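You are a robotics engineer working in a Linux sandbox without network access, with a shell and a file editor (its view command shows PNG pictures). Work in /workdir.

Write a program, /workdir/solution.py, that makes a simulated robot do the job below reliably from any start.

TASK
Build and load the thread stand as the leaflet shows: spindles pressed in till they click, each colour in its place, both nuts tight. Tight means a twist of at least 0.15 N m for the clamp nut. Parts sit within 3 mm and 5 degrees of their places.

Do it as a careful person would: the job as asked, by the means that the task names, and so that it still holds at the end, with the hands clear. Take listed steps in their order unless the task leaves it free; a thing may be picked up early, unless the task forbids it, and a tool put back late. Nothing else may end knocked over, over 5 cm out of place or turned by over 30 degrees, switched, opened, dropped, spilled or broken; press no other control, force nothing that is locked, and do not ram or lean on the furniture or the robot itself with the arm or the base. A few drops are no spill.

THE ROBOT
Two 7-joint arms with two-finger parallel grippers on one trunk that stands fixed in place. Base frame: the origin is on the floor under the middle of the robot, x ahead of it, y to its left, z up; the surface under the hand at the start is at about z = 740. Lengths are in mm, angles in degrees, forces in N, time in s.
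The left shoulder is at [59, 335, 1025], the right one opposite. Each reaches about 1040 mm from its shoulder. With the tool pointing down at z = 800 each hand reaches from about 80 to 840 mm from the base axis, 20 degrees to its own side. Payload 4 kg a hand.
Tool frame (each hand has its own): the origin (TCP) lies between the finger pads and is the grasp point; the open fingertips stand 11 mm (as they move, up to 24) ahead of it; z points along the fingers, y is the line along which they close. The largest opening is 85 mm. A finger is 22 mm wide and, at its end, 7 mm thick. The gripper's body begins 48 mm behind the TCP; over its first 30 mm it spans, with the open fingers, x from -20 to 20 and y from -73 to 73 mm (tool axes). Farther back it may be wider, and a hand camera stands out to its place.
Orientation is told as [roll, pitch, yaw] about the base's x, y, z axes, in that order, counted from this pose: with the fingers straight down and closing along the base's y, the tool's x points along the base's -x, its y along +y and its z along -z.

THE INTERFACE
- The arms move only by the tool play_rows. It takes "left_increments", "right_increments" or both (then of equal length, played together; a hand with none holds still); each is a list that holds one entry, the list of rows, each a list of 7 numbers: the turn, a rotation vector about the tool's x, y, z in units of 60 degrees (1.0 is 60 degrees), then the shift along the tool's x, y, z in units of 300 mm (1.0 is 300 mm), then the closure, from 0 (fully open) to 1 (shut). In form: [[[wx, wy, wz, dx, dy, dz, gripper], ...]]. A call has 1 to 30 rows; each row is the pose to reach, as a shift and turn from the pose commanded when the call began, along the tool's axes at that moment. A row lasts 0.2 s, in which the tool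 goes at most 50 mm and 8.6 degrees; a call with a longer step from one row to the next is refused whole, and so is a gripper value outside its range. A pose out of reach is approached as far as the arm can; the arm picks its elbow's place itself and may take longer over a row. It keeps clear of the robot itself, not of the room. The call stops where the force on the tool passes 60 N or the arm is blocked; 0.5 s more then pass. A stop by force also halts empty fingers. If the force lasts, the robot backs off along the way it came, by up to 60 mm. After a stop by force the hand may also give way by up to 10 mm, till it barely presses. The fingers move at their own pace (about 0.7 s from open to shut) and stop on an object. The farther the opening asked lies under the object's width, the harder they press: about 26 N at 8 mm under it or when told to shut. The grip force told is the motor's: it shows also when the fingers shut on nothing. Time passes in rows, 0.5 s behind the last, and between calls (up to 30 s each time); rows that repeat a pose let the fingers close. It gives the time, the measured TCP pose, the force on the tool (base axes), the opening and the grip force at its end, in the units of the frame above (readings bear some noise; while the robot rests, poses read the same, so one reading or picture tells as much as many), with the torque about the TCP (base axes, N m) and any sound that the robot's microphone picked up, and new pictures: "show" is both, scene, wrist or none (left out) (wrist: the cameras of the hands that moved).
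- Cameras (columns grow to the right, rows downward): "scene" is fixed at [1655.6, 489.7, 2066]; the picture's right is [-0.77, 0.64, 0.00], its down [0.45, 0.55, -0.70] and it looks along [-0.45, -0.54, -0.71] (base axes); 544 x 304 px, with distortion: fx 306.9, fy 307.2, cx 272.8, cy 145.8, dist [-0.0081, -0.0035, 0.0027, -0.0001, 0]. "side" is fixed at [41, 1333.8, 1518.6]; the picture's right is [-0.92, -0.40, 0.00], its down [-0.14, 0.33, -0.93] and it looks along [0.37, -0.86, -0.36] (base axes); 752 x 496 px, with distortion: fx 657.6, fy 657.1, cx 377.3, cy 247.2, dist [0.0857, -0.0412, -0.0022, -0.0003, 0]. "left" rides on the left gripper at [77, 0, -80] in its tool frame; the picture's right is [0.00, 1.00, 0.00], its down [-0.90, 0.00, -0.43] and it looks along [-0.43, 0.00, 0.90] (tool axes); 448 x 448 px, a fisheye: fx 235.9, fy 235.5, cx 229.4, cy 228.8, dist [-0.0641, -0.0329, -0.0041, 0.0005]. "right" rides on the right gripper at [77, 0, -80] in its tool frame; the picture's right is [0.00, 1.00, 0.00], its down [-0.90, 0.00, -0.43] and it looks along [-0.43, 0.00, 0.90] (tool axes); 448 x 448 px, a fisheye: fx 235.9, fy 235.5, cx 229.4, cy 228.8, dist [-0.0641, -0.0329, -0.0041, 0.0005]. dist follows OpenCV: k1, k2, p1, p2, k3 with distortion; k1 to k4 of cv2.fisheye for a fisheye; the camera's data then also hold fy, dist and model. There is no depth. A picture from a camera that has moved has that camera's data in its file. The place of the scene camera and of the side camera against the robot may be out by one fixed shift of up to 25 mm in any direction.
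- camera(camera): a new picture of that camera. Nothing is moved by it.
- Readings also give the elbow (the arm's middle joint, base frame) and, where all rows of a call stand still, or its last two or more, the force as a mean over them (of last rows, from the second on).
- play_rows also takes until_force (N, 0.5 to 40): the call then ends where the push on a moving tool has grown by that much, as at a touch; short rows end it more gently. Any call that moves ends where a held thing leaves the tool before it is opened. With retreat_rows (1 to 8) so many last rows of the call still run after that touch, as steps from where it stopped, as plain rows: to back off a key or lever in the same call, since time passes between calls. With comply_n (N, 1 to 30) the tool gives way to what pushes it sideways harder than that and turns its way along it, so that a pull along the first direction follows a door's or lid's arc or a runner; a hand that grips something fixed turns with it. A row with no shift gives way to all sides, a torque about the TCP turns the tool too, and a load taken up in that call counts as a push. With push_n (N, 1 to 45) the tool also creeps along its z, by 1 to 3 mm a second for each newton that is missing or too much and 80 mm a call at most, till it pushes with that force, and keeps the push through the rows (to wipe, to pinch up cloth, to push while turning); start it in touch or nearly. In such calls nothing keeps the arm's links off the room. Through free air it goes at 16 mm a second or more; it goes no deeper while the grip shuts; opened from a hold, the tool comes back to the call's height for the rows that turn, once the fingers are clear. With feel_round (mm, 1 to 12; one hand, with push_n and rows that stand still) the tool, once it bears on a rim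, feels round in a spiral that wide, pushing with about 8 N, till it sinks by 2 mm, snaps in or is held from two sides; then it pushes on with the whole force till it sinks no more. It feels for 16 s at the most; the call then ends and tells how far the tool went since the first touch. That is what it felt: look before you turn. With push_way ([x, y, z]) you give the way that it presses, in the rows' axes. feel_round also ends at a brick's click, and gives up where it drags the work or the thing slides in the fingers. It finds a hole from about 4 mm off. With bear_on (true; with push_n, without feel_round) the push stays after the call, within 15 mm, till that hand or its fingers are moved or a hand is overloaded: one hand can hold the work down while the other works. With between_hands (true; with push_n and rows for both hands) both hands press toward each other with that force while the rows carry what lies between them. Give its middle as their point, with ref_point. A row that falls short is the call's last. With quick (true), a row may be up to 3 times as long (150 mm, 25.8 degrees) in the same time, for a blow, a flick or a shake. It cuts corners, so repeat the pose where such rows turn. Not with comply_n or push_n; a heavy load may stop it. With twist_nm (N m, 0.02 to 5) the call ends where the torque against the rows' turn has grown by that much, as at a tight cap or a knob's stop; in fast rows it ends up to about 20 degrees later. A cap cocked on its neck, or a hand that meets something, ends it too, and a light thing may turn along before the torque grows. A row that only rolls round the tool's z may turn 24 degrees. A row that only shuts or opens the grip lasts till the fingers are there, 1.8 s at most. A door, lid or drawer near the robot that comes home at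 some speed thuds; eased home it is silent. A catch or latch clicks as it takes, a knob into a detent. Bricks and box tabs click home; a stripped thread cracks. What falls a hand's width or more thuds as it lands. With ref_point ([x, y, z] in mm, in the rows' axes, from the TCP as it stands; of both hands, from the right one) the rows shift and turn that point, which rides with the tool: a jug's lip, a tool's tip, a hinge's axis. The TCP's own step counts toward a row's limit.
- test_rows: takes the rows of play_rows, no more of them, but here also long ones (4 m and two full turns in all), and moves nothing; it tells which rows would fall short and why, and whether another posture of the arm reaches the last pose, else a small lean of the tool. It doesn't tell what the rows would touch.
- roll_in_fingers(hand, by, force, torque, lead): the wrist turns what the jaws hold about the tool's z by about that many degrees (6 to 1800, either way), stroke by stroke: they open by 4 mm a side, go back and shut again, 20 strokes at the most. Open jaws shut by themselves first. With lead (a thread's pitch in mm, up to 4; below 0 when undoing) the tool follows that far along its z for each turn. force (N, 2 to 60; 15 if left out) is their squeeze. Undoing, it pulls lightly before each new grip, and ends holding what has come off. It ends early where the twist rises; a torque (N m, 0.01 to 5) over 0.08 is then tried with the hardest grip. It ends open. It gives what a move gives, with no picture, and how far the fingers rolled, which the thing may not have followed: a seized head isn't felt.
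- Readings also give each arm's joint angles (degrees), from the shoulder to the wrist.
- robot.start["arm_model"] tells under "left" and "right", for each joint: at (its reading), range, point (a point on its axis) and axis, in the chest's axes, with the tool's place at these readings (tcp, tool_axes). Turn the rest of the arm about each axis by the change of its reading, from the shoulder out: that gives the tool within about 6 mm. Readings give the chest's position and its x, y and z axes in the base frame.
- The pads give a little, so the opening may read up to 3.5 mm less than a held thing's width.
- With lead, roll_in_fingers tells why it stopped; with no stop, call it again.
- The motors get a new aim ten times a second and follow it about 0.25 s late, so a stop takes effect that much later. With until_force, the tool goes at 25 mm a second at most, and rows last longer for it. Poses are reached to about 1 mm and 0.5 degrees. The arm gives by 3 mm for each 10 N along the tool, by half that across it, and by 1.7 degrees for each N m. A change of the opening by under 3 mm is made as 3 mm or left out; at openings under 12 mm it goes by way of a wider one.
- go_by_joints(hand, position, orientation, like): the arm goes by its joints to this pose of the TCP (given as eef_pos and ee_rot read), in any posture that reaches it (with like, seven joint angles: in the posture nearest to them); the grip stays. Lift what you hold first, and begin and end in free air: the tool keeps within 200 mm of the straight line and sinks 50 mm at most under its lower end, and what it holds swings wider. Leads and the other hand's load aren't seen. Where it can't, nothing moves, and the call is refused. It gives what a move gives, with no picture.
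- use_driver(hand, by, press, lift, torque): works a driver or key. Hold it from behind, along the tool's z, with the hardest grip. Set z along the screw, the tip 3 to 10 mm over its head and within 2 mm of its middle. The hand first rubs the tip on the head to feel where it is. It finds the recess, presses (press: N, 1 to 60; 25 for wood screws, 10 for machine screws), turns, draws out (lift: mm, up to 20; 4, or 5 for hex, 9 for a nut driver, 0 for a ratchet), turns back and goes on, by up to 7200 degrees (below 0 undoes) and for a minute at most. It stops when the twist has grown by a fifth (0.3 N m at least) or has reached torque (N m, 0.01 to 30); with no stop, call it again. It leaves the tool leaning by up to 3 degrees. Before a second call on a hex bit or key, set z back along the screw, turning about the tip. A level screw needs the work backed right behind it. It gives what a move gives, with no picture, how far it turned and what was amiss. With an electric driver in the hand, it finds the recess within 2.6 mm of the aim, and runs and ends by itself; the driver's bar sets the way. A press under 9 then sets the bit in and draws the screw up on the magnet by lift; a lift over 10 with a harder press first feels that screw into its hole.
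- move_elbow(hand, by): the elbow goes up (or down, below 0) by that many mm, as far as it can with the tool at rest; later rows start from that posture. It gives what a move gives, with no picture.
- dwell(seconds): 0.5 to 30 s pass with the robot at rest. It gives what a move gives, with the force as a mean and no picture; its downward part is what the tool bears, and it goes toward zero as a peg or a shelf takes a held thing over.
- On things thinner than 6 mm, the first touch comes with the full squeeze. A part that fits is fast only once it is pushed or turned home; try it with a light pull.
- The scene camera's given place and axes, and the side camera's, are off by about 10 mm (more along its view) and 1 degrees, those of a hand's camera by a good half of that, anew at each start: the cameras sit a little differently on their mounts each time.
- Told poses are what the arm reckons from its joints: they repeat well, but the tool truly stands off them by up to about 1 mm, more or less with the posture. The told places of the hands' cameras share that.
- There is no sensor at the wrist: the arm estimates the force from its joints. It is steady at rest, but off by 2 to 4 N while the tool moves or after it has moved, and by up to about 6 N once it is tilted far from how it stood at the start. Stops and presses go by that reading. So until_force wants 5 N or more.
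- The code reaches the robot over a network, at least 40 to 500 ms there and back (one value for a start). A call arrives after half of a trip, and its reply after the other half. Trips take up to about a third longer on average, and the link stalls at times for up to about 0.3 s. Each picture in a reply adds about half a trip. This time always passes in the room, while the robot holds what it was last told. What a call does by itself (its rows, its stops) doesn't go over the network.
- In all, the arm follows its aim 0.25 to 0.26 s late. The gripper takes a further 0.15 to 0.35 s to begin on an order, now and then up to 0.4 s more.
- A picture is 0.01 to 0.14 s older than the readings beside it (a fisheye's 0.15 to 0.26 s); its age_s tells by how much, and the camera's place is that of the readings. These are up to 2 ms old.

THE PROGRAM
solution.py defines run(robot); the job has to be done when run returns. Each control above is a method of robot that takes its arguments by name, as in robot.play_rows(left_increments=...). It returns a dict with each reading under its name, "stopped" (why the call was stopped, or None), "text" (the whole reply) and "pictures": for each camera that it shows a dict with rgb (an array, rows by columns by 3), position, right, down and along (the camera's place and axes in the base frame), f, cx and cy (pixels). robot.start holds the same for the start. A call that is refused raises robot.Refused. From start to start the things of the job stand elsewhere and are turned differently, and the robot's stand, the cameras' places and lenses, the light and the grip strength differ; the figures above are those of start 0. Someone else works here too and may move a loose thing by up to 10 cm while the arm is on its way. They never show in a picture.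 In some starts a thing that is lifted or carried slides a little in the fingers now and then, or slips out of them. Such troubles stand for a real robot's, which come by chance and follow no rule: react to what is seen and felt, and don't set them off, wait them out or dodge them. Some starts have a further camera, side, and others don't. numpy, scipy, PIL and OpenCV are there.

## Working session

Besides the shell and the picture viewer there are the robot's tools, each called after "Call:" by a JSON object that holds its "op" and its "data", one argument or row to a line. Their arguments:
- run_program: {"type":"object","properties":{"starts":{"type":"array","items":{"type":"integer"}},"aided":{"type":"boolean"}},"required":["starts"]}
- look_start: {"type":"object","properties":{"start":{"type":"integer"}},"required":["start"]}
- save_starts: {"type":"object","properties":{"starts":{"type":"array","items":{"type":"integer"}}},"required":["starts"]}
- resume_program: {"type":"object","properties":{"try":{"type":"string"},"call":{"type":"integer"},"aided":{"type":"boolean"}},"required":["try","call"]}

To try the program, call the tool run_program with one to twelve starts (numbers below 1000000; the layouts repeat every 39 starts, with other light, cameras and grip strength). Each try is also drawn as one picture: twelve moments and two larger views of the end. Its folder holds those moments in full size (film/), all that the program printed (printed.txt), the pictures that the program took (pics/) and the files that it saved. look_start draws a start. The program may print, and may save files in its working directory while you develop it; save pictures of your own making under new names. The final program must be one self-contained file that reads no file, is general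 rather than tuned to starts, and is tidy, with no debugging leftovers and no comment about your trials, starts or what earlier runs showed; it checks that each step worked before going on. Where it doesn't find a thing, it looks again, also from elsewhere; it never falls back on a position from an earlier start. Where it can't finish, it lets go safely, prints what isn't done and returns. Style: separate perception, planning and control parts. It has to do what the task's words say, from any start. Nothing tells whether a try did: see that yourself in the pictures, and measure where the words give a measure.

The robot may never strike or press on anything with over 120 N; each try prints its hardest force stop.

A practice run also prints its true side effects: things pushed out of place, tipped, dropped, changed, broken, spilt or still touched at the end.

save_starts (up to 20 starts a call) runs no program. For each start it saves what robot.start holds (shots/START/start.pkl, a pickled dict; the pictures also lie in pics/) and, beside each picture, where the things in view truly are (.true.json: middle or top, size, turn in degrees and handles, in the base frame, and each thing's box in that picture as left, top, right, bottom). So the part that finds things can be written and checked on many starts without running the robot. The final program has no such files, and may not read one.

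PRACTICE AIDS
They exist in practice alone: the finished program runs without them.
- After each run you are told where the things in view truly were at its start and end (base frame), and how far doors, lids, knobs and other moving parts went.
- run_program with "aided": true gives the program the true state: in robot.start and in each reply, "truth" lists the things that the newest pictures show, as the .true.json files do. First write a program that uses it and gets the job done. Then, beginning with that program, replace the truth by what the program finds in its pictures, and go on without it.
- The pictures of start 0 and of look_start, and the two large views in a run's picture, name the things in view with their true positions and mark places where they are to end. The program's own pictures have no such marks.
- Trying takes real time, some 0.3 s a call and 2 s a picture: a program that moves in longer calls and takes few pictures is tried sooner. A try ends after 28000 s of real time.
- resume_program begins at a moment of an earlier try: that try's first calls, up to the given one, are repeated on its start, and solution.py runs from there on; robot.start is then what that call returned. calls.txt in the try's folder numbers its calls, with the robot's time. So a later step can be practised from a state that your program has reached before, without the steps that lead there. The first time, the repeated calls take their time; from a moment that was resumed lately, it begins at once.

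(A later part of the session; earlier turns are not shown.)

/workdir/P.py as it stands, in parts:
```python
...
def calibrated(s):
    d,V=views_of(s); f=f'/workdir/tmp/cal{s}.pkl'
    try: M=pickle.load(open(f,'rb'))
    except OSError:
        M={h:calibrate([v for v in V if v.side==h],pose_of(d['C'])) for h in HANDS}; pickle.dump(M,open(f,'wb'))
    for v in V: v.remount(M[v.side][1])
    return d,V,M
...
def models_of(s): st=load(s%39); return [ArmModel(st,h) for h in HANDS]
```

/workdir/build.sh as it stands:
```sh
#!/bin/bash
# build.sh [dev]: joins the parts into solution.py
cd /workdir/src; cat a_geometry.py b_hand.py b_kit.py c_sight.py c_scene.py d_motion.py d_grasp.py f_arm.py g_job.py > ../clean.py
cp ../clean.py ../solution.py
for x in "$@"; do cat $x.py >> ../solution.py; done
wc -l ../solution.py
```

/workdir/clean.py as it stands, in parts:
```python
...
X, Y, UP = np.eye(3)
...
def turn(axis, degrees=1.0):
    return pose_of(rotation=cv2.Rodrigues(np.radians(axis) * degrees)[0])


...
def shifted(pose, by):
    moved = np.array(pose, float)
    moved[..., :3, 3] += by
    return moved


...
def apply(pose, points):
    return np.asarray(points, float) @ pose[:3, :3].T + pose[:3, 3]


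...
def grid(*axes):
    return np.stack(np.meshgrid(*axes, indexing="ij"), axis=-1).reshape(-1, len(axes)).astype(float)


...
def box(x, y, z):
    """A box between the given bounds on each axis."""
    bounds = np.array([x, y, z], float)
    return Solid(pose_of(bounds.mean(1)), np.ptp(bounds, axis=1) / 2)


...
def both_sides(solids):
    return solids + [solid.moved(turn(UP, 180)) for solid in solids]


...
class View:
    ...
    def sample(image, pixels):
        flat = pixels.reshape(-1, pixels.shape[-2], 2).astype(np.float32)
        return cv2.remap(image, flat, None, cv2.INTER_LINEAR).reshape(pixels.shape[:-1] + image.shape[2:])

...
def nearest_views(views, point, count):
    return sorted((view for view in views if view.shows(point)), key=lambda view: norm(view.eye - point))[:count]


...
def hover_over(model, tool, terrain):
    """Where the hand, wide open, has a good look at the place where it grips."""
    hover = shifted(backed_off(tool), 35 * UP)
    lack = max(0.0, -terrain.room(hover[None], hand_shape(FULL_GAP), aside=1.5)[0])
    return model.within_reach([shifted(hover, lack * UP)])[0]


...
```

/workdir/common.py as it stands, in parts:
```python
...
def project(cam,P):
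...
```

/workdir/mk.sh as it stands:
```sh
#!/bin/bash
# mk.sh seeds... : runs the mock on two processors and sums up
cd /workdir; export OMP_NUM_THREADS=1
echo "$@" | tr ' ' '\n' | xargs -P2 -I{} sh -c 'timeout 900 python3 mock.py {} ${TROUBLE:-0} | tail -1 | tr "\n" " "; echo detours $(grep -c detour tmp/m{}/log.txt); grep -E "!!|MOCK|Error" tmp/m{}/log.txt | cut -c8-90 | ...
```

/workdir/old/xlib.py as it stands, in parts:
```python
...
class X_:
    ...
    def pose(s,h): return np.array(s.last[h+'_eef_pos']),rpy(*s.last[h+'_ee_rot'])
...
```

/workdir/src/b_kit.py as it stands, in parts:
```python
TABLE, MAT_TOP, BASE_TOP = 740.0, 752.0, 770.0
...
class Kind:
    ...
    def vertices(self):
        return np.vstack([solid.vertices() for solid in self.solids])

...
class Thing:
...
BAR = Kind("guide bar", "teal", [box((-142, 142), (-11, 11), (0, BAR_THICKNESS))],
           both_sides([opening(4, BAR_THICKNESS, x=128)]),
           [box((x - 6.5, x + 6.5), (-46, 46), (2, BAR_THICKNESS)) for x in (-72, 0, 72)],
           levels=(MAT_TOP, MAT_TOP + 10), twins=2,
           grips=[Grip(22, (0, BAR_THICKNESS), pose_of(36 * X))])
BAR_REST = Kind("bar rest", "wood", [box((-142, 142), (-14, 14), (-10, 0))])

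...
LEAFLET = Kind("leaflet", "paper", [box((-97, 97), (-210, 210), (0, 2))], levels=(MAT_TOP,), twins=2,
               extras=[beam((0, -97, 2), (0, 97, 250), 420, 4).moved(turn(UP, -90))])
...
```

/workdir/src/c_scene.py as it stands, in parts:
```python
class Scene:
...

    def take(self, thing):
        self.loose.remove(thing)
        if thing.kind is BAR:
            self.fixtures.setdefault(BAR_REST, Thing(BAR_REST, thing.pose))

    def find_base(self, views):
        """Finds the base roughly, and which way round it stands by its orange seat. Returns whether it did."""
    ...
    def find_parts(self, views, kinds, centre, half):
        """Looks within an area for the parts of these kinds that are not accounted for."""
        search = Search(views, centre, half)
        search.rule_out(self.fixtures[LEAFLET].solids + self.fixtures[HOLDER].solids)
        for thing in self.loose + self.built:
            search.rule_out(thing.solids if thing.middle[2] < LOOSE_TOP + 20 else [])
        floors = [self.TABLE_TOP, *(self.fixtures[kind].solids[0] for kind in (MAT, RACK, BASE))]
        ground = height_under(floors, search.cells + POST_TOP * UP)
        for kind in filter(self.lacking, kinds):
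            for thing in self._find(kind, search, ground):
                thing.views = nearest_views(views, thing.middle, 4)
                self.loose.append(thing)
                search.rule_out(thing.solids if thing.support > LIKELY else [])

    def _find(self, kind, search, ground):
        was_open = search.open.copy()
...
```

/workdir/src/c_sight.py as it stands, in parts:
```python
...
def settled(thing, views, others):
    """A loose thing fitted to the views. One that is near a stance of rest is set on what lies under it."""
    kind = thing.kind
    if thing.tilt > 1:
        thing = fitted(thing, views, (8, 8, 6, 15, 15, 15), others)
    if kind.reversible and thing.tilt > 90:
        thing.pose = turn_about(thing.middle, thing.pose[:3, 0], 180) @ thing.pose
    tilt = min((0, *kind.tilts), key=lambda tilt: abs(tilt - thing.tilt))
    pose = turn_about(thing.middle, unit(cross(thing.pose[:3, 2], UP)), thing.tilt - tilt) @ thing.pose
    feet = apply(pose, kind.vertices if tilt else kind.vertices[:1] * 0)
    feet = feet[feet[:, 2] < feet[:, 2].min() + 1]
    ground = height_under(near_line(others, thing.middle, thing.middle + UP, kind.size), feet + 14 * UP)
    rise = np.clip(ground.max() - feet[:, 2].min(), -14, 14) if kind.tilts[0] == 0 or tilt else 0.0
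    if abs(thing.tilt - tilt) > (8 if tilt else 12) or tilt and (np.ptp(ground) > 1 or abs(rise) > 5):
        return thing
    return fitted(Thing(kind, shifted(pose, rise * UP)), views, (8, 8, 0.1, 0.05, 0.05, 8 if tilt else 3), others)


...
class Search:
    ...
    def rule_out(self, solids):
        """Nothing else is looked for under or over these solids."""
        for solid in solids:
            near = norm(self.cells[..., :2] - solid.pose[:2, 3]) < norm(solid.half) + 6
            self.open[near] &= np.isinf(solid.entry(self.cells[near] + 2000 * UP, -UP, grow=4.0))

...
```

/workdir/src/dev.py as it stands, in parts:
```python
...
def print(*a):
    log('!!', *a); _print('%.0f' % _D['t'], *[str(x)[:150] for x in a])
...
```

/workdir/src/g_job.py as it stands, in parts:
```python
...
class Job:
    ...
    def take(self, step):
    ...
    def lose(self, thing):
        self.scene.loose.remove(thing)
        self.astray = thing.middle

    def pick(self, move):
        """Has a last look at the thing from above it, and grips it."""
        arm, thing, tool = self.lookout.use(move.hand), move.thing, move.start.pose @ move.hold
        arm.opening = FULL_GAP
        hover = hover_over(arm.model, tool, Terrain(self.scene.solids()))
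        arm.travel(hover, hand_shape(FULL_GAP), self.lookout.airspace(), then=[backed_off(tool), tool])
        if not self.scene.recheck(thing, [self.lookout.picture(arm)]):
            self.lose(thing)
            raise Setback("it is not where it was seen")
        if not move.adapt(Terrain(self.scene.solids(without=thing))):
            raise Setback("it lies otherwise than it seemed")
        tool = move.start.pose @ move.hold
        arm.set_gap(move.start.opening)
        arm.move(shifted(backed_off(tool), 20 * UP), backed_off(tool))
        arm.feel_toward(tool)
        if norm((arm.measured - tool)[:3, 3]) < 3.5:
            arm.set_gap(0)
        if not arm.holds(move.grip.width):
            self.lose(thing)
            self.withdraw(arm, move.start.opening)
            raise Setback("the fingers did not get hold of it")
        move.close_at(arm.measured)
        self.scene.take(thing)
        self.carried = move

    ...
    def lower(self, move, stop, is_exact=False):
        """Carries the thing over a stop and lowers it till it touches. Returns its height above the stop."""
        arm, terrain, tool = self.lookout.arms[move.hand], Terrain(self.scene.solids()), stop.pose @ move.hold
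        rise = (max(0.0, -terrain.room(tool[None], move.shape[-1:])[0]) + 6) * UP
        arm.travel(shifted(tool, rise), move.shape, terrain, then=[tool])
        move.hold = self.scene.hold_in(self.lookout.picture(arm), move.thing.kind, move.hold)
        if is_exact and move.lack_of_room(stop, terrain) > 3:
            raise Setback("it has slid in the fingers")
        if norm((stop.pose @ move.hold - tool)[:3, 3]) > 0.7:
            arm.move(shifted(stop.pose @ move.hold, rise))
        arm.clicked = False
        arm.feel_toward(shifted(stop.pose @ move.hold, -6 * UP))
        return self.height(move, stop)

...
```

```bash
cd /workdir && cat P.py && cat mock.py
```

```text
# offline access to the program's parts
import sys,time
from common import *
exec(''.join(open('/workdir/src/'+f).read() for f in ('a_geometry.py','b_hand.py','b_kit.py','c_sight.py','c_scene.py','d_motion.py','d_grasp.py')))
np.set_printoptions(precision=2,suppress=True,linewidth=200)
def views_of(s):
    d=data(s); bench=d['C']+grid(np.arange(-200,121,20),np.arange(-400,401,20),(-18,))
    V=[]
    for sh in d['shots']:
        v=View(sh['pic'],sh['hand'],sh['tool'],sh['gap'],np.zeros(6),bench); v.tag=sh['tag']; v.side=sh['hand']; V.append(v)
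    return d,V
def draw(view,things,centre=None,r=40,size=240,txt=None):
    c=view.project(things[0].middle if centre is None else centre); k=size/(2*r)
    M=np.array([[k,0,size/2-k*c[0]],[0,k,size/2-k*c[1]]]); im=cv2.warpAffine(view.rgb,M,(size,size),flags=cv2.INTER_CUBIC)
    for t in things:
        p,_,_=outline(t.kind,apply(inverse(t.pose),view.eye),3.0)
        for u in (view.project(apply(t.pose,p))-c)*k+size/2: cv2.circle(im,(int(round(u[0])),int(round(u[1]))),1,(0,255,0),-1)
    return label(im,txt) if txt is not None else im
def calibrated(s):
    d,V=views_of(s); f=f'/workdir/tmp/cal{s}.pkl'
    try: M=pickle.load(open(f,'rb'))
    except OSError:
        M={h:calibrate([v for v in V if v.side==h],pose_of(d['C'])) for h in HANDS}; pickle.dump(M,open(f,'wb'))
    for v in V: v.remount(M[v.side][1])
    return d,V,M
KINDS={k.name:k for k in [*CONES,SPINDLE,NUT,BOBBIN,POST,BAR,BASE,MAT,RACK,HOLDER,LEAFLET,BAR_REST]}
def dev(path):
    if isinstance(path,int): path=sorted(glob.glob(f'/workdir/runs/*_start{path}'))[-1]
    D=pickle.load(open(path+'/dev.pkl','rb')); D['path']=path; return D
def scene_of(e):
    sc=Scene(); sc.base,sc.bases,sc.mounts=e['base'],e['bases'],e['mounts']; mk=lambda L:[Thing(KINDS[a],p,s) for a,p,s in L]
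    sc.fixtures={t.kind:t for t in mk(e['fixtures'])}; sc.loose=mk(e['loose']); sc.built=mk(e['built']); return sc
def view_of(D,n,sc):
    v=D['views'][n]; p=dict(v['pic']); p['rgb']=cv2.imdecode(p['png'],1); w=sc.view(p,v['hand'],v['tool'],v['gap']); w.n=n; w.truth=v['truth']; return w
def models_of(s): st=load(s%39); return [ArmModel(st,h) for h in HANDS]
# kinematic mock with a plain renderer: exercises the whole program's logic
import sys,os,time,importlib
from common import *
sys.path.insert(0,'/workdir')
seed=int(sys.argv[1]); trouble=float(sys.argv[2]) if len(sys.argv)>2 else 0
os.makedirs(f'/workdir/tmp/m{seed}',exist_ok=True); os.chdir(f'/workdir/tmp/m{seed}')
import solution as S
from solution import *
del print
rng=np.random.default_rng(seed)
COL={'red':(165,68,66),'yellow':(205,170,40),'blue':(65,85,160),'green':(65,130,65),'purple':(110,70,140),'teal':(60,140,136),'wood':(210,172,118),'grey':(130,130,130),'dark':(38,38,38),'pale':(205,205,205),'paper':(225,225,225),'orange':(230,135,70)}
NAMES={'spindle':'cone spindle','bobbin':'spare bobbin','nut':'clamp nut','guide bar':'thread guide bar','post':'square post'}
class Robot:
    class Refused(Exception): pass
    def __init__(s,n):
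        s.start=load(n); s.cam={h:s.start['pictures'][h] for h in HANDS}; s.o={k:v for k,v in s.start.items() if k not in('pictures','arm_model')}; s.o['time']=0
        s.m={h:ArmModel(s.start,h) for h in HANDS}; s.q={h:np.array(s.o[h+'_joint angles']) for h in HANDS}; s.T={h:s.m[h].forward(s.q[h])[0] for h in HANDS}
        s.gap={h:85. for h in HANDS}; s.held={h:None for h in HANDS}; s.turns={}; s.rays={}
        bar=[t for t in truth(n) if 'bar' in t['name']][0]; C=np.array(bar['centre'])+[153,0,4]; C[2]=770; s.B=pose_of(C); at=lambda x,y,z: pose_of((C[0]+x,C[1]+y,z))
        s.fix=[Thing(BASE,s.B),Thing(MAT,at(48,0,740)),Thing(RACK,at(-49,-265,752)),Thing(HOLDER,at(65,-270,752)),Thing(LEAFLET,at(229,215,752))]
        s.things=[Thing(POST,at(65,-270+y,752)) for y in(-40,40)]+[Thing(BAR,at(-153,0,762)@turn(UP,90))]
        K={k.name:k for k in [*CONES,SPINDLE,NUT,BOBBIN]}
        if n in DS and seed<39: s.things+=[Thing(K[a],p) for a,p,_ in pickle.load(open(f'/workdir/tmp/found{n}.pkl','rb')) if a in K]
        else:
            for t in truth(n) if seed<39 else []:
                k=K.get({v:a for a,v in NAMES.items()}.get(t['name'],t['name'].replace('mini ','')))
                if k:
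                    u=Thing(k,resting(k,t['tilt'],t['yaw']-90 if k is SPINDLE else 90)); u.pose=shifted(u.pose,t['centre']-u.middle); s.things.append(u)
            for k,side in [(c,1) for c in CONES]+[(BOBBIN,1)]+[(SPINDLE,-1)]*6+[(NUT,-1)]*2:
                if sum(t.kind is k for t in s.things)>=sum(q.kind is k for q in STEPS): continue
                while True:
                    p=C+(rng.uniform(-190,170),side*rng.uniform(130,400),0); tilt=rng.choice([106]*6+[39]) if k is SPINDLE else k.tilts[1]*(rng.random()<0.15)
                    t=Thing(k,shifted(resting(k,tilt,rng.uniform(0,360),752),p*(1,1,0)))
                    if s.terrain().height(apply(t.pose,k.skin),16).max()<753: s.things.append(t); break
        s.mount={h:np.r_[rng.normal(0,4,3),rng.normal(0,.4,3)] for h in HANDS}
    def solids(s,wo=None): return [Scene.TABLE_TOP]+[q for t in s.fix+s.things if t is not wo for q in t.solids]
    def terrain(s,wo=None): return Terrain(s.solids(wo))
    def out(s,h,stopped=None,text=''):
        T=s.T[h]; s.o[h+'_eef_pos']=T[:3,3].copy(); s.o[h+'_ee_rot']=Rotation.from_matrix(T[:3,:3]@TOOL_DOWN).as_euler('xyz',degrees=True); s.o[h+'_joint angles']=s.q[h]; s.o[h+'_finger_gap']=round(s.gap[h],1)
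        s.o['text']=text+(stopped or ''); s.o['stopped']=stopped; return dict(s.o)
    def place_of(s,t,tol):
        for st in STEPS:
            P=s.B@st.place
            if st.kind is t.kind and norm((t.like(P)-P)[:2,3])<tol and t.like(P)[2,3]<P[2,3]+70 and t.like(P)[2,3]>P[2,3]-8: return P
    def floor(s,t,ter,tol=1.6):
        P=s.place_of(t,tol)
        if P is not None: return t.like(P)[2,3]-P[2,3]-(6 if t.kind is NUT and s.turns.get(t,0)<2100 else 0)
        if t.kind is POST and t.tilt<5 and min(norm((t.pose[:3,3]-apply(s.fix[3].pose,p))[:2]) for p in HOLDER_PLACES)<2: return t.pose[2,3]-752
        if t.kind is BAR and t.pose[2,3]<790: return t.pose[2,3]-762
        return ter.room(t.pose[None],[(t.kind.skin,0,0)])[0]
    def goto(s,h,T):
        s.T[h]=T; s.q[h]=s.m[h].settle(s.q[h],T,2)
        if s.held[h]: s.held[h][0].pose=T@s.held[h][1]
    def fall(s,t,scatter=0):
        P=s.place_of(t,1.6)
        if P is not None and not scatter: t.pose=shifted(t.pose,-s.floor(t,None)*UP); return
        if not scatter and t.kind in(POST,BAR): t.pose=shifted(t.pose,-s.floor(t,s.terrain(t))*UP); return
        k=t.kind; tilt=t.tilt if not(k.reversible and t.tilt>90) else 180-t.tilt; az=angle_about(UP,X,t.pose[:3,2]); ter=s.terrain(t); m=t.middle
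        tilt=rng.choice([106] if k is SPINDLE else k.tilts) if scatter else (0 if tilt<60 else 90) if k.reversible else min(k.tilts,key=lambda a:abs(a-tilt))
        for i in range(500):
            t.pose=shifted(resting(k,tilt,rng.uniform(0,360) if scatter else az,0),(m+rng.normal(0,scatter*(1+i/100),3))*(1,1,0)); g=ter.height(apply(t.pose,k.skin),2*bool(scatter))
            if not scatter or np.ptp(g)<1 and g.max() in(752,770): break
        t.pose=shifted(t.pose,g.max()*UP)
    def play_rows(s,until_force=None,push_n=None,push_way=None,feel_round=None,**kw):
        h='left' if 'left_increments' in kw else 'right'; T0=s.T[h]; rows=kw[h+'_increments'][0]; assert 1<=len(rows)<=30; s.o['time']+=0.8; want=85*(1-rows[-1][6]); text=''
        t=s.held[h][0] if s.held[h] else None; ter=s.terrain(t)
        if t and want>s.gap[h]: s.held[h]=None; s.fall(t); t=None
        if not t:
            if want<s.gap[h]:
                for u in s.things:
                    p=apply(inverse(T0)@u.pose,skin_of(u.kind.solids,2)); tip=fingertip(u.kind.grips[0].width); c=(abs(p[:,0])<11)&(abs(p[:,1])<s.gap[h]/2)&(p[:,2]<tip)&(p[:,2]>tip-37)
                    if c.any() and want<4:
                        H=inverse(T0)@u.pose; H[1,3]-=(p[c,1].max()+p[c,1].min())/2; s.held[h]=(u,H); want=min((g.width for g in u.kind.grips),key=lambda w:abs(w-np.ptp(p[c,1]))); t=u; ter=s.terrain(u); break
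            s.gap[h]=want
        if push_n:
            s.o['time']+=1.2; P=s.place_of(t,4.5 if feel_round else 1.6) if t else None
            if P is not None:
                s.goto(h,shifted(T0,(P-t.like(P))[:3,3]*(1,1,0))); s.goto(h,shifted(s.T[h],-s.floor(t,ter)*UP)); text='heard: snap' if t.kind is SPINDLE else ''
            return s.out(h,None,text)
        for r in rows:
            T=nudged(T0,np.r_[np.array(r[3:6])*300,np.array(r[:3])*60]); d=inverse(s.T[h])@T; v=turn_vector(d)
            assert norm(d[:3,3])<=50 and (norm(v)<=8.6 or norm(v[:2])<0.1 and norm(v)<24),(d,v)
            s.goto(h,T); s.o['time']+=0.2
            if s.m[h].spare(s.q[h])<0: S.log('MOCK joint limit',s.q[h].round())
            if t:
                f=s.floor(t,ter)
                if f<0 and until_force: s.goto(h,shifted(T,-f*UP)); return s.out(h,'the force on the tool changed')
                if f<-2.5 and norm(d[:2,3])>1 and d[2,3]>0: S.log('MOCK carried thing hits',round(f,1))
                if not until_force and len(rows)>4 and rng.random()<trouble*0.01:
                    s.held[h]=None; s.gap[h]=0; s.fall(t,30); S.log('MOCK dropped',t.middle.round(),round(t.tilt)); return s.out(h,'the held thing left the tool')
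            f=ter.room(T[None],[(p,0,0) for p,_,_ in hand_shape(round(s.gap[h]))])[0]
            if f<-1 and (norm(d[:2,3])>6 or f>-8 or t): S.log('MOCK hand hits',round(f,1))
        if not t and len(rows)>6 and rng.random()<trouble*0.1:
            u=min(s.things,key=lambda u:norm(u.middle-s.T[h][:3,3]))
            if s.place_of(u,3) is None and u.kind not in(POST,BAR): s.fall(u,45); S.log('MOCK moved',u.kind.name,u.middle.round(),round(u.tilt))
        return s.out(h)
    def roll_in_fingers(s,hand,by,lead=0,torque=None):
        t=min(s.things,key=lambda u:norm(u.middle-s.T[hand][:3,3])); s.held[hand]=None; s.gap[hand]=38; n=min(1000,2170-s.turns.get(t,0)); s.turns[t]=s.turns.get(t,0)+n; s.o['time']+=60
        t.pose=shifted(t.pose,-n/360*UP); s.goto(hand,shifted(s.T[hand],-n/360*lead*UP)); return s.out(hand,'the twist at the wrist rose' if n<1000 else None,f'fingers rolled: {n}\n')
    def go_by_joints(s,hand,position,orientation,like):
        s.q[hand]=np.array(like); s.goto(hand,s.m[hand].forward(s.q[hand])[0]); S.log('MOCK go_by_joints'); return s.out(hand)
    def camera(s,camera):
        c=dict(s.cam[camera]); T=s.T[camera]; told=T@pose_of(LENS_IN_TOOL,np.array([[0,1,0],[-.9026,0,-.4305],[-.4305,0,.9026]]).T); P=nudged(told,s.mount[camera])
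        if camera not in s.rays:
            o=(grid(np.arange(448),np.arange(448))[:,::-1]-(c['cx'],c['cy']))/(c['f'],c['fy']); a=np.linspace(0,1.25,200); th=np.interp(norm(o),a*np.polyval(np.r_[c['dist'][::-1],1],a*a),a)
            s.rays[camera]=np.c_[unit(o)*np.sin(th)[:,None],np.cos(th)]
        W=s.rays[camera]@P[:3,:3].T; e=P[:3,3]; Z=np.where(W[:,2]<-.01,(740-e[2])/W[:,2],1e5); I=np.tile(np.array(COL['wood'],float),(len(W),1))
        L=[(q,COL['dark']) for q in [q.moved(T) for q in finger_ends(s.gap[camera])+finger_links(s.gap[camera])+[PALM]]]
        for t in s.fix+s.things:
            L+=[(q.moved(t.pose),COL[t.kind.look]) for q in t.kind.solids]+[(Solid(t.pose@q.pose,q.half+(0,0,.3),q.radii),(15,15,15)) for q in t.kind.openings]
            L+=[(q.moved(t.pose),COL[l]) for q,l in zip(t.kind.extras,{BASE:('paper','orange','pale'),LEAFLET:('paper',)}.get(t.kind,()))]
        for q,col in L:
            d=q.pose[:3,3]-e; r=norm(q.half)/norm(d); i=np.flatnonzero(W@unit(d)>np.sqrt(1-r*r)) if r<1 else np.arange(len(W))
            parts=[q] if not q.radii or q.radii[0]==q.radii[1] else [Solid(q.pose@pose_of((0,0,q.half[2]*(2*k-4)/5)),np.array([rr,rr,q.half[2]/5]),(rr,rr)) for k in range(5) for rr in [q.radii[0]+(q.radii[1]-q.radii[0])*(k+.5)/5]]
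            for p in parts:
                z=p.entry(e,W[i]); k=(z<Z[i])&(z>0); j=i[k]; Z[j]=z[k]; loc=apply(inverse(p.pose),e+W[j]*z[k,None]); top=abs(abs(loc[:,2])-p.half[2])<0.01
                I[j]=np.array(col)*np.where(top&(len(parts)==1),1,.8)[:,None]
        im=cv2.GaussianBlur(I.reshape(448,448,3),(0,0),.7)+rng.normal(0,1.5,(448,448,3)); s.o['time']+=.3
        c.update(rgb=np.clip(im,0,255).astype(np.uint8),position=told[:3,3],right=told[:3,0],down=told[:3,1],along=told[:3,2])
        return {'pictures':{camera:c},'truth':[dict(name=NAMES.get(t.kind.name,t.kind.name.replace('cone','mini cone')),centre=t.middle.round(1).tolist(),tilt=round(t.tilt)) for t in s.things]}
r=Robot(seed%39); t=time.time()
if os.environ.get('ORACLE'):
    class V: n=0
    def pic(self,arm): v=V(); v.tool=arm.measured; v.hand=arm.hand; return v
    def fb(self,v): self.base=r.B; return True
    def cal(self,h,v): self.bases[h]=r.B; return True
    def ff(self,v): self.fixtures={t.kind:t for t in r.fix}
    def fp(self,v,kinds,c,h):
        for t in r.things:
            if t.kind in kinds and r.place_of(t,2) is None and all(norm(u.middle-t.middle)>8 for u in self.loose): self.loose.append(Thing(t.kind,t.pose.copy(),1))
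    def rc(self,th,v):
        t=min(r.things,key=lambda u:norm(u.middle-th.middle)); ok=norm(t.middle-th.middle)<8
        if ok: th.pose=t.pose.copy()
        return ok
    Lookout.picture=pic; Scene.find_base=fb; Scene.calibrate=cal; Scene.find_fixtures=ff; Scene.find_parts=fp; Scene.recheck=rc; Scene.shows_in_place=lambda *a:True; Scene.hold_in=lambda s,v,k,h,*a:h; S._print=lambda *a:None
S.run(r)
print(seed,'time',round(r.o['time']),'real',round(time.time()-t),'placed',sum(r.place_of(u,2) is not None for u in r.things),'of',len(r.things))
```

```bash
cd /workdir && grep -n -A28 'PLAN the guide bar' tmp/m0/log.txt | cut -c1-220 | head -60
```

```text
352: 556.6 PLAN the guide bar right direct cost 1.0 from [352.0,-65.0,766.0] tilt 0 tool 10 10 hold [33.2,0.0,20.0] w 22 36.0 36.0 0.4s real 102
353- 563.7     > play r 30  [356.2,-95.0,854.9] [1.0,-10.0,-95.0] F [0.0,0.0,0.0] gap 85.0 
354- 565.3     > play r 4  [352.0,-92.2,851.6] [0.0,-10.0,-90.0] F [0.0,0.0,0.0] gap 85.0 
355- 565.3 recheck True view 75 0.80 moved [-0.3,-13.3,-10.1] true-seen [0.3,13.4,9.9] tilt 0/0
356- 565.3 !! Setback with the guide bar: it lies otherwise than it seemed
357: 565.3 PLAN the guide bar left direct cost 3.5 from [352.0,-78.0,756.0] tilt 0 tool 0 0 hold [36.0,0.0,26.2] w 22 36.0 36.0 0.2s real 103
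358- 569.6     > play r 16  [330.0,-480.0,1100.0] [0.0,-0.0,-90.0] F [0.0,0.0,0.0] gap 85.0 
359- 574.0     > play l 18  [351.8,-42.4,848.3] [0.0,-0.0,90.0] F [0.0,0.0,0.0] gap 85.0 
360- 574.0 recheck True view 76 0.65 moved [0.2,-1.0,-0.0] true-seen [0.1,14.4,9.9] tilt 0/0
361- 575.3     > play l 1  [351.8,-42.4,848.3] [0.0,-0.0,90.0] F [0.0,0.0,0.0] gap 36.0 
362- 576.5     > play l 2  [351.9,-43.4,813.3] [0.0,0.0,90.0] F [0.0,0.0,0.0] gap 36.0 
363- 579.1     > play l 9 {'until_force': 10.0} [351.9,-43.4,778.3] [0.0,0.0,90.0] F [0.0,0.0,0.0] gap 36.0 
364- 580.1     > play l 1  [351.9,-43.4,778.3] [0.0,0.0,90.0] F [0.0,0.0,0.0] gap 22 
365- 584.7     > play l 19  [505.0,-29.0,960.5] [0.0,0.0,90.0] F [0.0,0.0,0.0] gap 22 
366- 584.7 hold view 77 change [0.0,0.0,0.0] 0.0 true-seen [-0.0,14.5,9.9] tilt 0/0
367- 587.0     > play l 9 {'until_force': 10.0} [505.0,-29.0,941.3] [0.0,0.0,90.0] F [0.0,0.0,0.0] gap 22 ['the force on the tool changed']
368- 587.0 height 7.9
369- 589.0     > play l 6 {'push_n': 12.0, 'feel_round': 6.0} [505.0,-29.0,941.3] [0.0,0.0,90.0] F [0.0,0.0,0.0] gap 22 
370- 589.0 height 7.9
371- 589.0 !! Setback with the guide bar: it does not go home
372- 592.8     > play l 15  [351.9,-43.4,786.3] [0.0,0.0,90.0] F [0.0,0.0,0.0] gap 22 
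373- 592.8 hold view 78 change [0.0,0.0,0.0] 0.0 true-seen [0.0,14.4,9.9] tilt 0/0
374- 594.5     > play l 4 {'until_force': 10.0} [351.9,-43.4,778.3] [0.0,0.0,90.0] F [0.0,0.0,0.0] gap 22 ['the force on the tool changed']
375- 594.5 height -0.0
376- 595.5     > play l 1  [351.9,-43.4,778.3] [0.0,0.0,90.0] F [0.0,0.0,0.0] gap 36.0 
377- 597.1     > play l 4  [351.9,-43.4,848.3] [0.0,0.0,90.0] F [0.0,0.0,0.0] gap 36.0 
378- 598.1     > play l 1  [351.9,-43.4,848.3] [0.0,0.0,90.0] F [0.0,0.0,0.0] gap 85.0 
379: 598.1 PLAN the guide bar right direct cost 3.6 from [352.0,-79.0,756.0] tilt 0 tool 0 0 hold [36.0,0.0,26.2] w 22 36.0 36.0 0.2s real 108
380- 603.0     > play l 19  [330.0,480.0,1100.0] [0.0,0.0,90.0] F [0.0,0.0,0.0] gap 85.0 
381- 606.8     > play r 15  [351.9,-115.4,848.3] [-0.0,-0.0,-90.0] F [0.0,0.0,0.0] gap 85.0 
382- 606.8 recheck True view 80 0.85 moved [-0.3,4.8,0.0] true-seen [0.3,9.7,9.9] tilt 0/0
383- 608.1     > play r 1  [351.9,-115.4,848.3] [-0.0,-0.0,-90.0] F [0.0,0.0,0.0] gap 36.0 
384- 609.3     > play r 2  [351.6,-110.7,813.3] [-0.0,0.0,-90.0] F [0.0,0.0,0.0] gap 36.0 
385- 611.9     > play r 9 {'until_force': 10.0} [351.6,-110.7,778.3] [-0.0,0.0,-90.0] F [0.0,0.0,0.0] gap 36.0 
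386- 612.9     > play r 1  [351.6,-110.7,778.3] [-0.0,0.0,-90.0] F [0.0,0.0,0.0] gap 22 
387- 617.7     > play r 20  [505.0,-101.0,960.5] [-0.0,-0.0,-90.0] F [0.0,0.0,0.0] gap 22 
388- 617.7 hold view 81 change [0.0,0.0,0.0] 0.0 true-seen [0.1,9.7,9.9] tilt 0/0
389- 620.0     > play r 9 {'until_force': 10.0} [505.0,-101.0,941.3] [-0.0,-0.0,-90.0] F [0.0,0.0,0.0] gap 22 ['the force on the tool changed']
390- 620.0 height 7.8
391- 622.0     > play r 6 {'push_n': 12.0, 'feel_round': 6.0} [505.0,-101.0,941.3] [-0.0,-0.0,-90.0] F [0.0,0.0,0.0] gap 22 
392- 622.0 height 7.8
393- 622.0 !! Setback with the guide bar: it does not go home
394- 626.4     > play r 18  [351.6,-110.7,786.3] [-0.0,0.0,-90.0] F [0.0,0.0,0.0] gap 22 
395- 626.4 hold view 82 change [0.0,0.0,0.0] 0.0 true-seen [-0.0,9.7,9.9] tilt 0/0
396- 628.1     > play r 4 {'until_force': 10.0} [351.6,-110.7,778.3] [-0.0,0.0,-90.0] F [0.0,0.0,0.0] gap 22 ['the force on the tool changed']
397- 628.1 height 0.0
398- 629.1     > play r 1  [351.6,-110.7,778.3] [-0.0,0.0,-90.0] F [0.0,0.0,0.0] gap 36.0 
399- 630.7     > play r 4  [351.6,-110.7,848.3] [-0.0,0.0,-90.0] F [0.0,0.0,0.0] gap 36.0 
400- 631.7     > play r 1  [351.6,-110.7,848.3] [-0.0,0.0,-90.0] F [0.0,0.0,0.0] gap 85.0 
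401: 631.7 PLAN the guide bar left direct cost 3.3 from [352.0,-75.0,756.0] tilt 0 tool 0 0 hold [36.0,0.0,26.2] w 22 36.0 36.0 0.3s real 112
402- 635.8     > play r 15  [330.0,-480.0,1100.0] [-0.0,0.0,-90.0] F [0.0,0.0,0.0] gap 85.0 
403- 642.6     > play l 30  [351.2,-99.2,854.4] [-2.0,1.0,-93.0] F [0.0,0.0,0.0] gap 85.0 
404- 644.2     > play l 4  [351.6,-110.7,848.3] [-0.0,0.0,-90.0] F [0.0,0.0,0.0] gap 85.0 
405- 644.2 recheck True view 84 0.80 moved [0.2,-0.5,-0.0] true-seen [-0.2,10.2,9.9] tilt 0/0
406- 645.5     > play l 1  [351.6,-110.7,848.3] [-0.0,0.0,-90.0] F [0.0,0.0,0.0] gap 36.0 
407- 646.7     > play l 2  [351.8,-111.2,813.3] [0.0,0.0,-90.0] F [0.0,0.0,0.0] gap 36.0 
408- 649.3     > play l 9 {'until_force': 10.0} [351.8,-111.2,778.3] [0.0,0.0,-90.0] F [0.0,0.0,0.0] gap 36.0 
409- 650.3     > play l 1  [351.8,-111.2,778.3] [0.0,0.0,-90.0] F [0.0,0.0,0.0] gap 22 
410- 657.1     > play l 30  [485.5,-39.4,944.3] [-0.0,-0.0,113.0] F [0.0,0.0,0.0] gap 22 
411- 659.5     > play l 8  [505.0,-29.0,960.5] [0.0,0.0,90.0] F [0.0,0.0,0.0] gap 22 
```

```bash
cd /workdir && ls runs | tail -30; ls runs/011*/ ; ls runs/012*/pics | head -50; ls v | tail -30
```

```text
003_start0
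004_start0
005_start0
006_start0
007_start0
008_start0
009_start0
010_start0
011_start0
012_start0
013_start12
013_start13
013_start19
013_start20
013_start21
013_start23
013_start3
013_start31
013_start33
013_start5
013_start6
013_start9
b0.pkl
b1.pkl
b2.pkl
b3.pkl
c0.pkl
c1.pkl
c2.pkl
c3.pkl
calls.txt
film
film.png
log.txt
n0.pkl
n1.pkl
n2.pkl
n3.pkl
n4.pkl
n5.pkl
n6.pkl
n7.pkl
pics
printed.txt
r0.pkl
r1.pkl
r2.pkl
r3.pkl
solution.py
125_right.json
125_right.png
129_right.json
129_right.png
137_left.json
137_left.png
142_right.json
142_right.png
145_right.json
145_right.png
148_right.json
148_right.png
151_right.json
151_right.png
154_right.json
154_right.png
a.png
b.png
leaf.png
left.png
m0.png
m1.png
plan.png
right.png
scene.png
side.png
```

View /workdir/start0/pics/000_left.png

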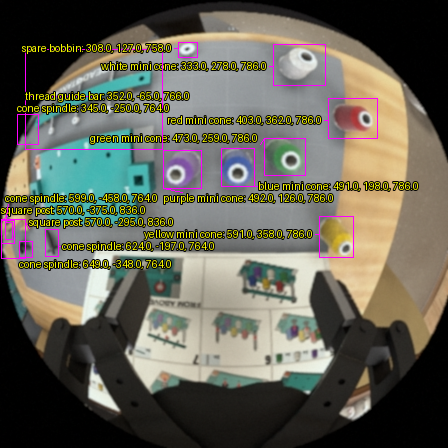

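```bash
cd /workdir && export OMP_NUM_THREADS=1 && cat common.py && cat > t17.py <<'E'
from P import *
d,V,M=calibrated(3)
C=d['C']; p=C+np.array([-153,0,-4])
vs=nearest_views(V,p,6)
ims=[]
for v in vs:
    c=v.project(p); k=2.2; Mx=np.array([[k,0,250-k*c[0]],[0,k,250-k*c[1]]]); ims.append(cv2.warpAffine(v.rgb,Mx,(500,500),flags=cv2.INTER_CUBIC))
im=np.vstack([np.hstack(ims[:3]),np.hstack(ims[3:])]); cv2.imwrite('v/a.png',im[...,::-1])
E
python3 t17.py
```

```text
import pickle,cv2,json,glob,numpy as np
def load(s): return pickle.load(open(f'/workdir/shots/{s}/start.pkl','rb'))
def truth(s):
    T={}
    for f in glob.glob(f'/workdir/shots/{s}/pics/*.true.json'):
        for t in json.load(open(f))['things']:
            T[(t['name'],tuple(t['centre']))]=t
    return list(T.values())
def project(cam,P):
    P=np.asarray(P,float); d=P-np.asarray(cam['position'])
    x=d@np.asarray(cam['right']); y=d@np.asarray(cam['down']); z=d@np.asarray(cam['along'])
    k=np.asarray(cam['dist'])
    if cam['model']=='fisheye':
        r=np.hypot(x,y)+1e-9; th=np.arctan2(r,z); t2=th*th
        td=th*(1+t2*(k[0]+t2*(k[1]+t2*(k[2]+t2*k[3]))))
        u=td*x/r; v=td*y/r
        u=np.where(th>1.2,1e3,u)
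    else:
        a=x/z;b=y/z;r2=a*a+b*b; g=1+r2*(k[0]+r2*(k[1]+r2*k[4]))
        u=a*g+2*k[2]*a*b+k[3]*(r2+2*a*a); v=b*g+k[2]*(r2+2*b*b)+2*k[3]*a*b
    return np.stack([u*cam['f']+cam['cx'],v*cam['fy']+cam['cy']],-1)
def ortho(cam,x0,x1,y0,y1,z,res=1.0):
    xs=np.arange(x1,x0,-res); ys=np.arange(y1,y0,-res)
    X,Y=np.meshgrid(xs,ys,indexing='ij')
    uv=project(cam,np.stack([X,Y,np.full_like(X,z)],-1)).astype(np.float32)
    return cv2.remap(np.ascontiguousarray(cam['rgb']),uv[...,0],uv[...,1],cv2.INTER_CUBIC)
def montage(ims,n):
    h=max(i.shape[0] for i in ims); w=max(i.shape[1] for i in ims)
    R=(len(ims)+n-1)//n
    M=np.zeros((R*h,n*w,3),np.uint8)
    for k,i in enumerate(ims): M[k//n*h:k//n*h+i.shape[0],k%n*w:k%n*w+i.shape[1]]=i
    return M
def save(n,im): cv2.imwrite(n,np.ascontiguousarray(im[:,:,::-1]))
def label(im,t):
    im=np.ascontiguousarray(im).copy(); cv2.putText(im,str(t),(4,16),0,0.55,(255,0,255),2); return im
DS=[3,5,6,9,12,13,19,20,21,31,33,23]
def data(s): return pickle.load(open(glob.glob(f'/workdir/runs/*_start{s}/data.pkl')[0],'rb'))
```

View /workdir/v/a.png

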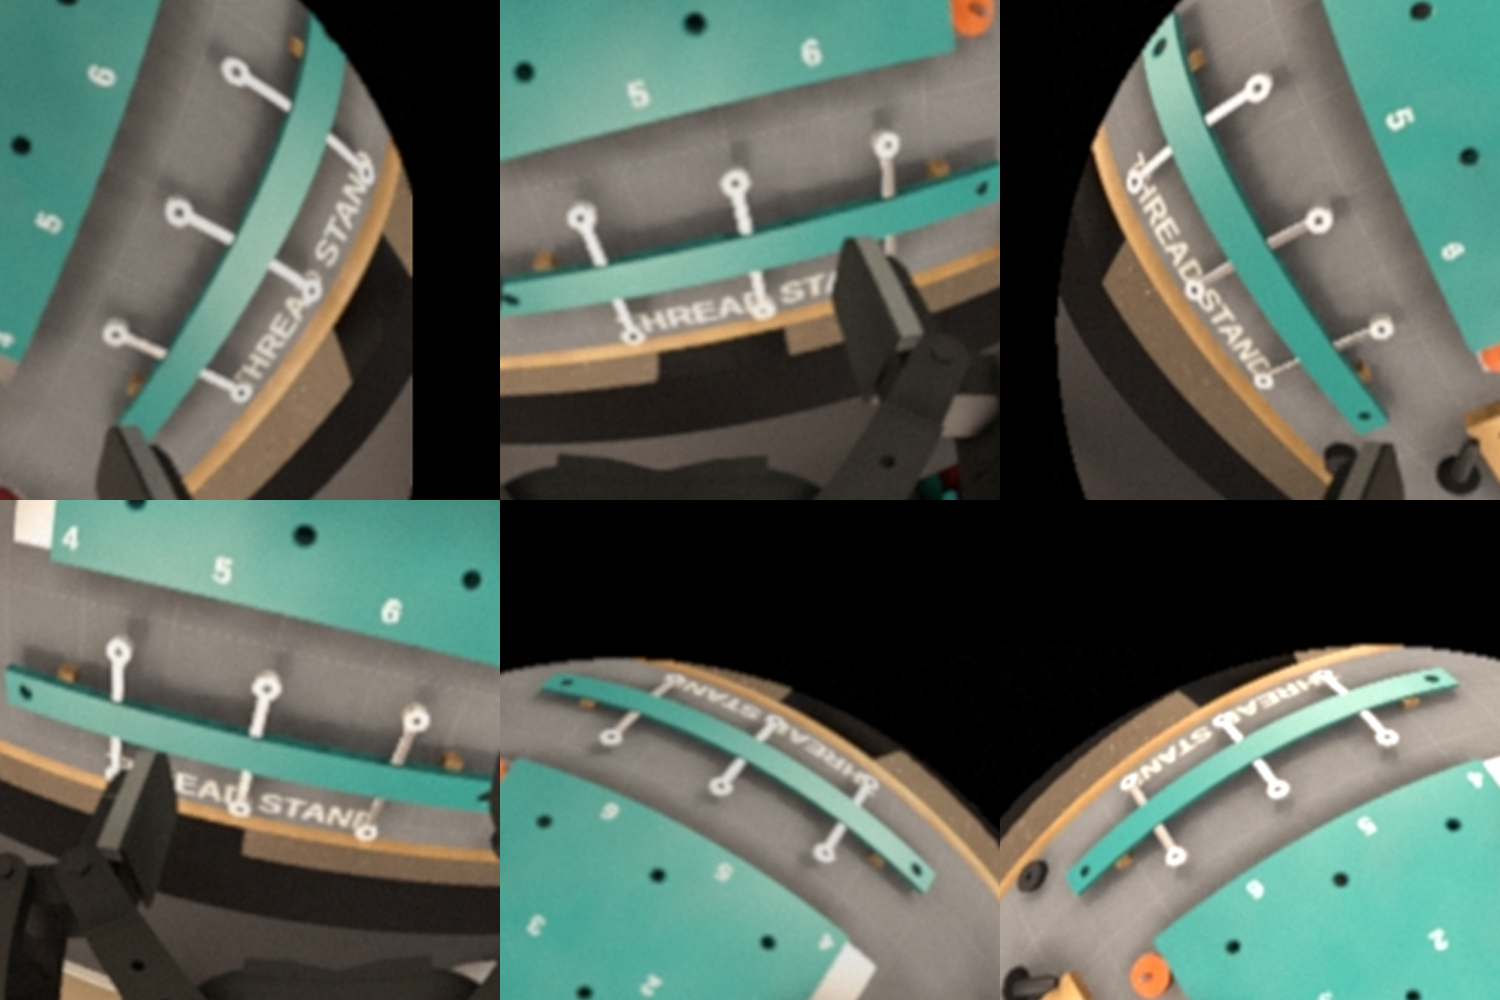

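```bash
cd /workdir && export OMP_NUM_THREADS=1 && grep -n -B6 -A8 'joint limit' tmp/m3/log.txt | cut -c1-200 | head -50; python3 - <<'E'
from P import *
m=models_of(3)
print(m[0].limits.T, m[1].limits.T)
d,V,M=calibrated(3)
C=d['C']; p=C+np.array([-153,0,-4])
vs=nearest_views(V,p,6)
ims=[]
for v in vs[:4]:
    g=grid(np.arange(40,-40,-0.5),np.arange(150,-150,-0.5),(0,)).reshape(160,600,3)+C+(-153,0,-8)
    ims.append(v.sample(v.rgb,v.project(g)))
cv2.imwrite('v/a.png',cv2.resize(np.vstack(ims)[...,::-1],None,fx=1.5,fy=1.5))
E
```

```text
207- 365.1     > play r 30  [352.8,-304.5,789.1] [0.0,44.0,80.0] F [0.0,0.0,0.0] gap 34 
208- 366.3     > play r 2  [352.8,-304.5,789.1] [0.0,44.0,80.0] F [0.0,0.0,0.0] gap 34 
209- 366.3 hold view 49 change [0.0,0.0,0.0] 0.0 true-seen [0.1,-0.0,0.0] tilt 106/106
210- 368.0     > play r 4 {'until_force': 10.0} [352.8,-304.5,781.2] [0.0,44.0,80.0] F [0.0,0.0,0.0] gap 34 ['the force on the tool changed']
211- 368.0 height -1.1
212- 369.0     > play r 1  [352.8,-304.5,781.2] [0.0,44.0,80.0] F [0.0,0.0,0.0] gap 48.0 
213: 369.0 MOCK joint limit [  8.  52. -46. 110.  50.  88. 175.]
214- 370.6     > play r 4  [357.0,-280.6,841.4] [0.0,44.0,80.0] F [0.0,0.0,0.0] gap 48.0 
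215: 370.6 MOCK joint limit [  8.  52. -46. 110.  50.  88. 175.]
216- 371.6     > play r 1  [357.0,-280.6,841.4] [0.0,44.0,80.0] F [0.0,0.0,0.0] gap 85.0 
217- 371.6 PLAN spindle 6 right direct cost 6.3 from [348.0,-332.0,764.0] tilt 106 tool 66 40 hold [-14.2,0.0,33.8] w 12.9 26.9 26.9 0.3s real 76
218: 371.6 MOCK joint limit [  7.  50. -48. 109.  49.  90. 177.]
219: 371.6 MOCK joint limit [  7.  47. -49. 108.  47.  92. 179.]
220: 371.6 MOCK joint limit [  6.  45. -50. 107.  46.  94. 181.]
221- 373.3     > play r 3  [357.0,-280.6,907.0] [0.0,44.0,80.0] F [0.0,0.0,0.0] gap 85.0 
222- 373.3 MOCK go_by_joints
223- 373.3     > go_b r 0  [357.0,-280.6,907.0] [-0.0,44.0,80.0] F [0.0,0.0,0.0] gap 85.0 
224- 380.1     > play r 30  [344.3,-352.9,861.7] [12.0,65.0,-39.0] F [0.0,0.0,0.0] gap 85.0 
225- 383.9     > play r 15  [339.2,-381.8,823.0] [0.0,66.0,-100.0] F [0.0,0.0,0.0] gap 85.0 
226- 383.9 recheck True view 51 0.98 moved [0.1,-0.0,-0.2] true-seen [-0.0,-0.0,0.1] tilt 106/106
227- 385.2     > play r 1  [339.2,-381.8,823.0] [0.0,66.0,-100.0] F [0.0,0.0,0.0] gap 26.9 
228- 386.4     > play r 2  [339.3,-381.8,787.9] [0.0,66.0,-100.0] F [0.0,0.0,0.0] gap 26.9 
[[-175. -126. -175.    2. -175. -117. -175.]
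 [ 175.  126.  175.  145.  175.  117.  175.]] [[-175. -126. -175.    2. -175. -117. -175.]
 [ 175.  126.  175.  145.  175.  117.  175.]]
```

View /workdir/v/a.png

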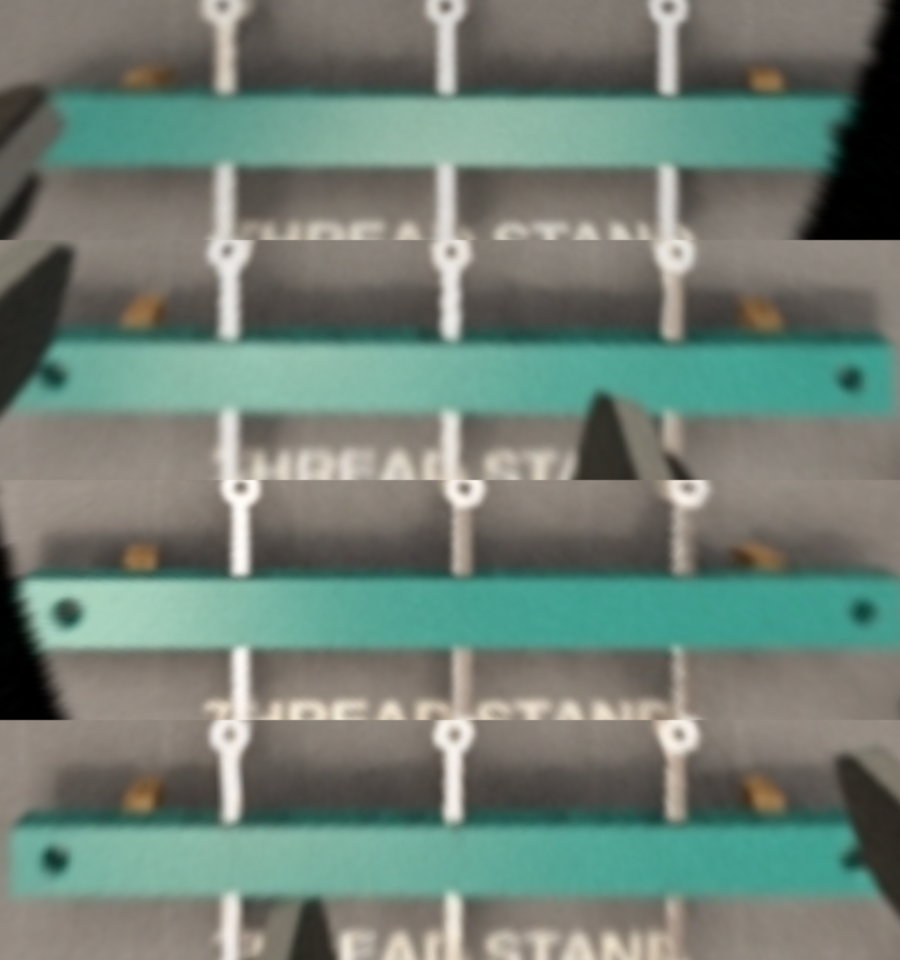

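```bash
cd /workdir && export OMP_NUM_THREADS=1 && python3 - <<'E'
import re
def sub(f,a,b):
    s=open(f).read(); assert s.count(a)==1,(f,a,s.count(a)); open(f,'w').write(s.replace(a,b))
sub('src/b_kit.py','[box((-142, 142), (-14, 14), (-10, 0))])','both_sides([box((95, 105), (-15, 15), (-10, 0))]))')
sub('src/c_sight.py','feet = apply(pose, kind.vertices if tilt else kind.vertices[:1] * 0)','feet = apply(pose, kind.skin if kind.levels else kind.vertices if tilt else np.zeros((1, 3)))')
sub('src/c_scene.py','''    def take(self, thing):
        self.loose.remove(thing)
        if thing.kind is BAR:
            self.fixtures.setdefault(BAR_REST, Thing(BAR_REST, thing.pose))

''','')
sub('src/c_scene.py','''                self.loose.append(thing)
                search.rule_out(''','''                self.loose.append(thing)
                if kind is BAR and thing.pose[2, 3] > MAT_TOP + 5:
                    self.fixtures.setdefault(BAR_REST, Thing(BAR_REST, shifted(thing.pose, (BAR.levels[1] - thing.pose[2, 3]) * UP)))
                search.rule_out(''')
sub('src/g_job.py','self.scene.take(thing)','self.scene.loose.remove(thing)')
sub('src/g_job.py','move.shape, terrain, then=[tool])','move.shape, terrain, then=[tool, hover_over(arm.model, tool, terrain)])')
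sub('mock.py',"Thing(LEAFLET,at(229,215,752))]","Thing(LEAFLET,at(229,215,752)),Thing(BAR_REST,at(-153,0,762)@turn(UP,90))]")
E
./build.sh dev; timeout 550 ./mk.sh 0 3 2>&1 | tail -40
```

```text
1896 ../solution.py
0 time 993 real 120 placed 18 of 18 detours 3
      1 MOCK go_by_joints
3 time 1089 real 139 placed 18 of 18 detours 6
```

```bash
cd /workdir && df -h . | tail -1
```

```text
/dev/vda        252G  2.2G   80G   3% /
```

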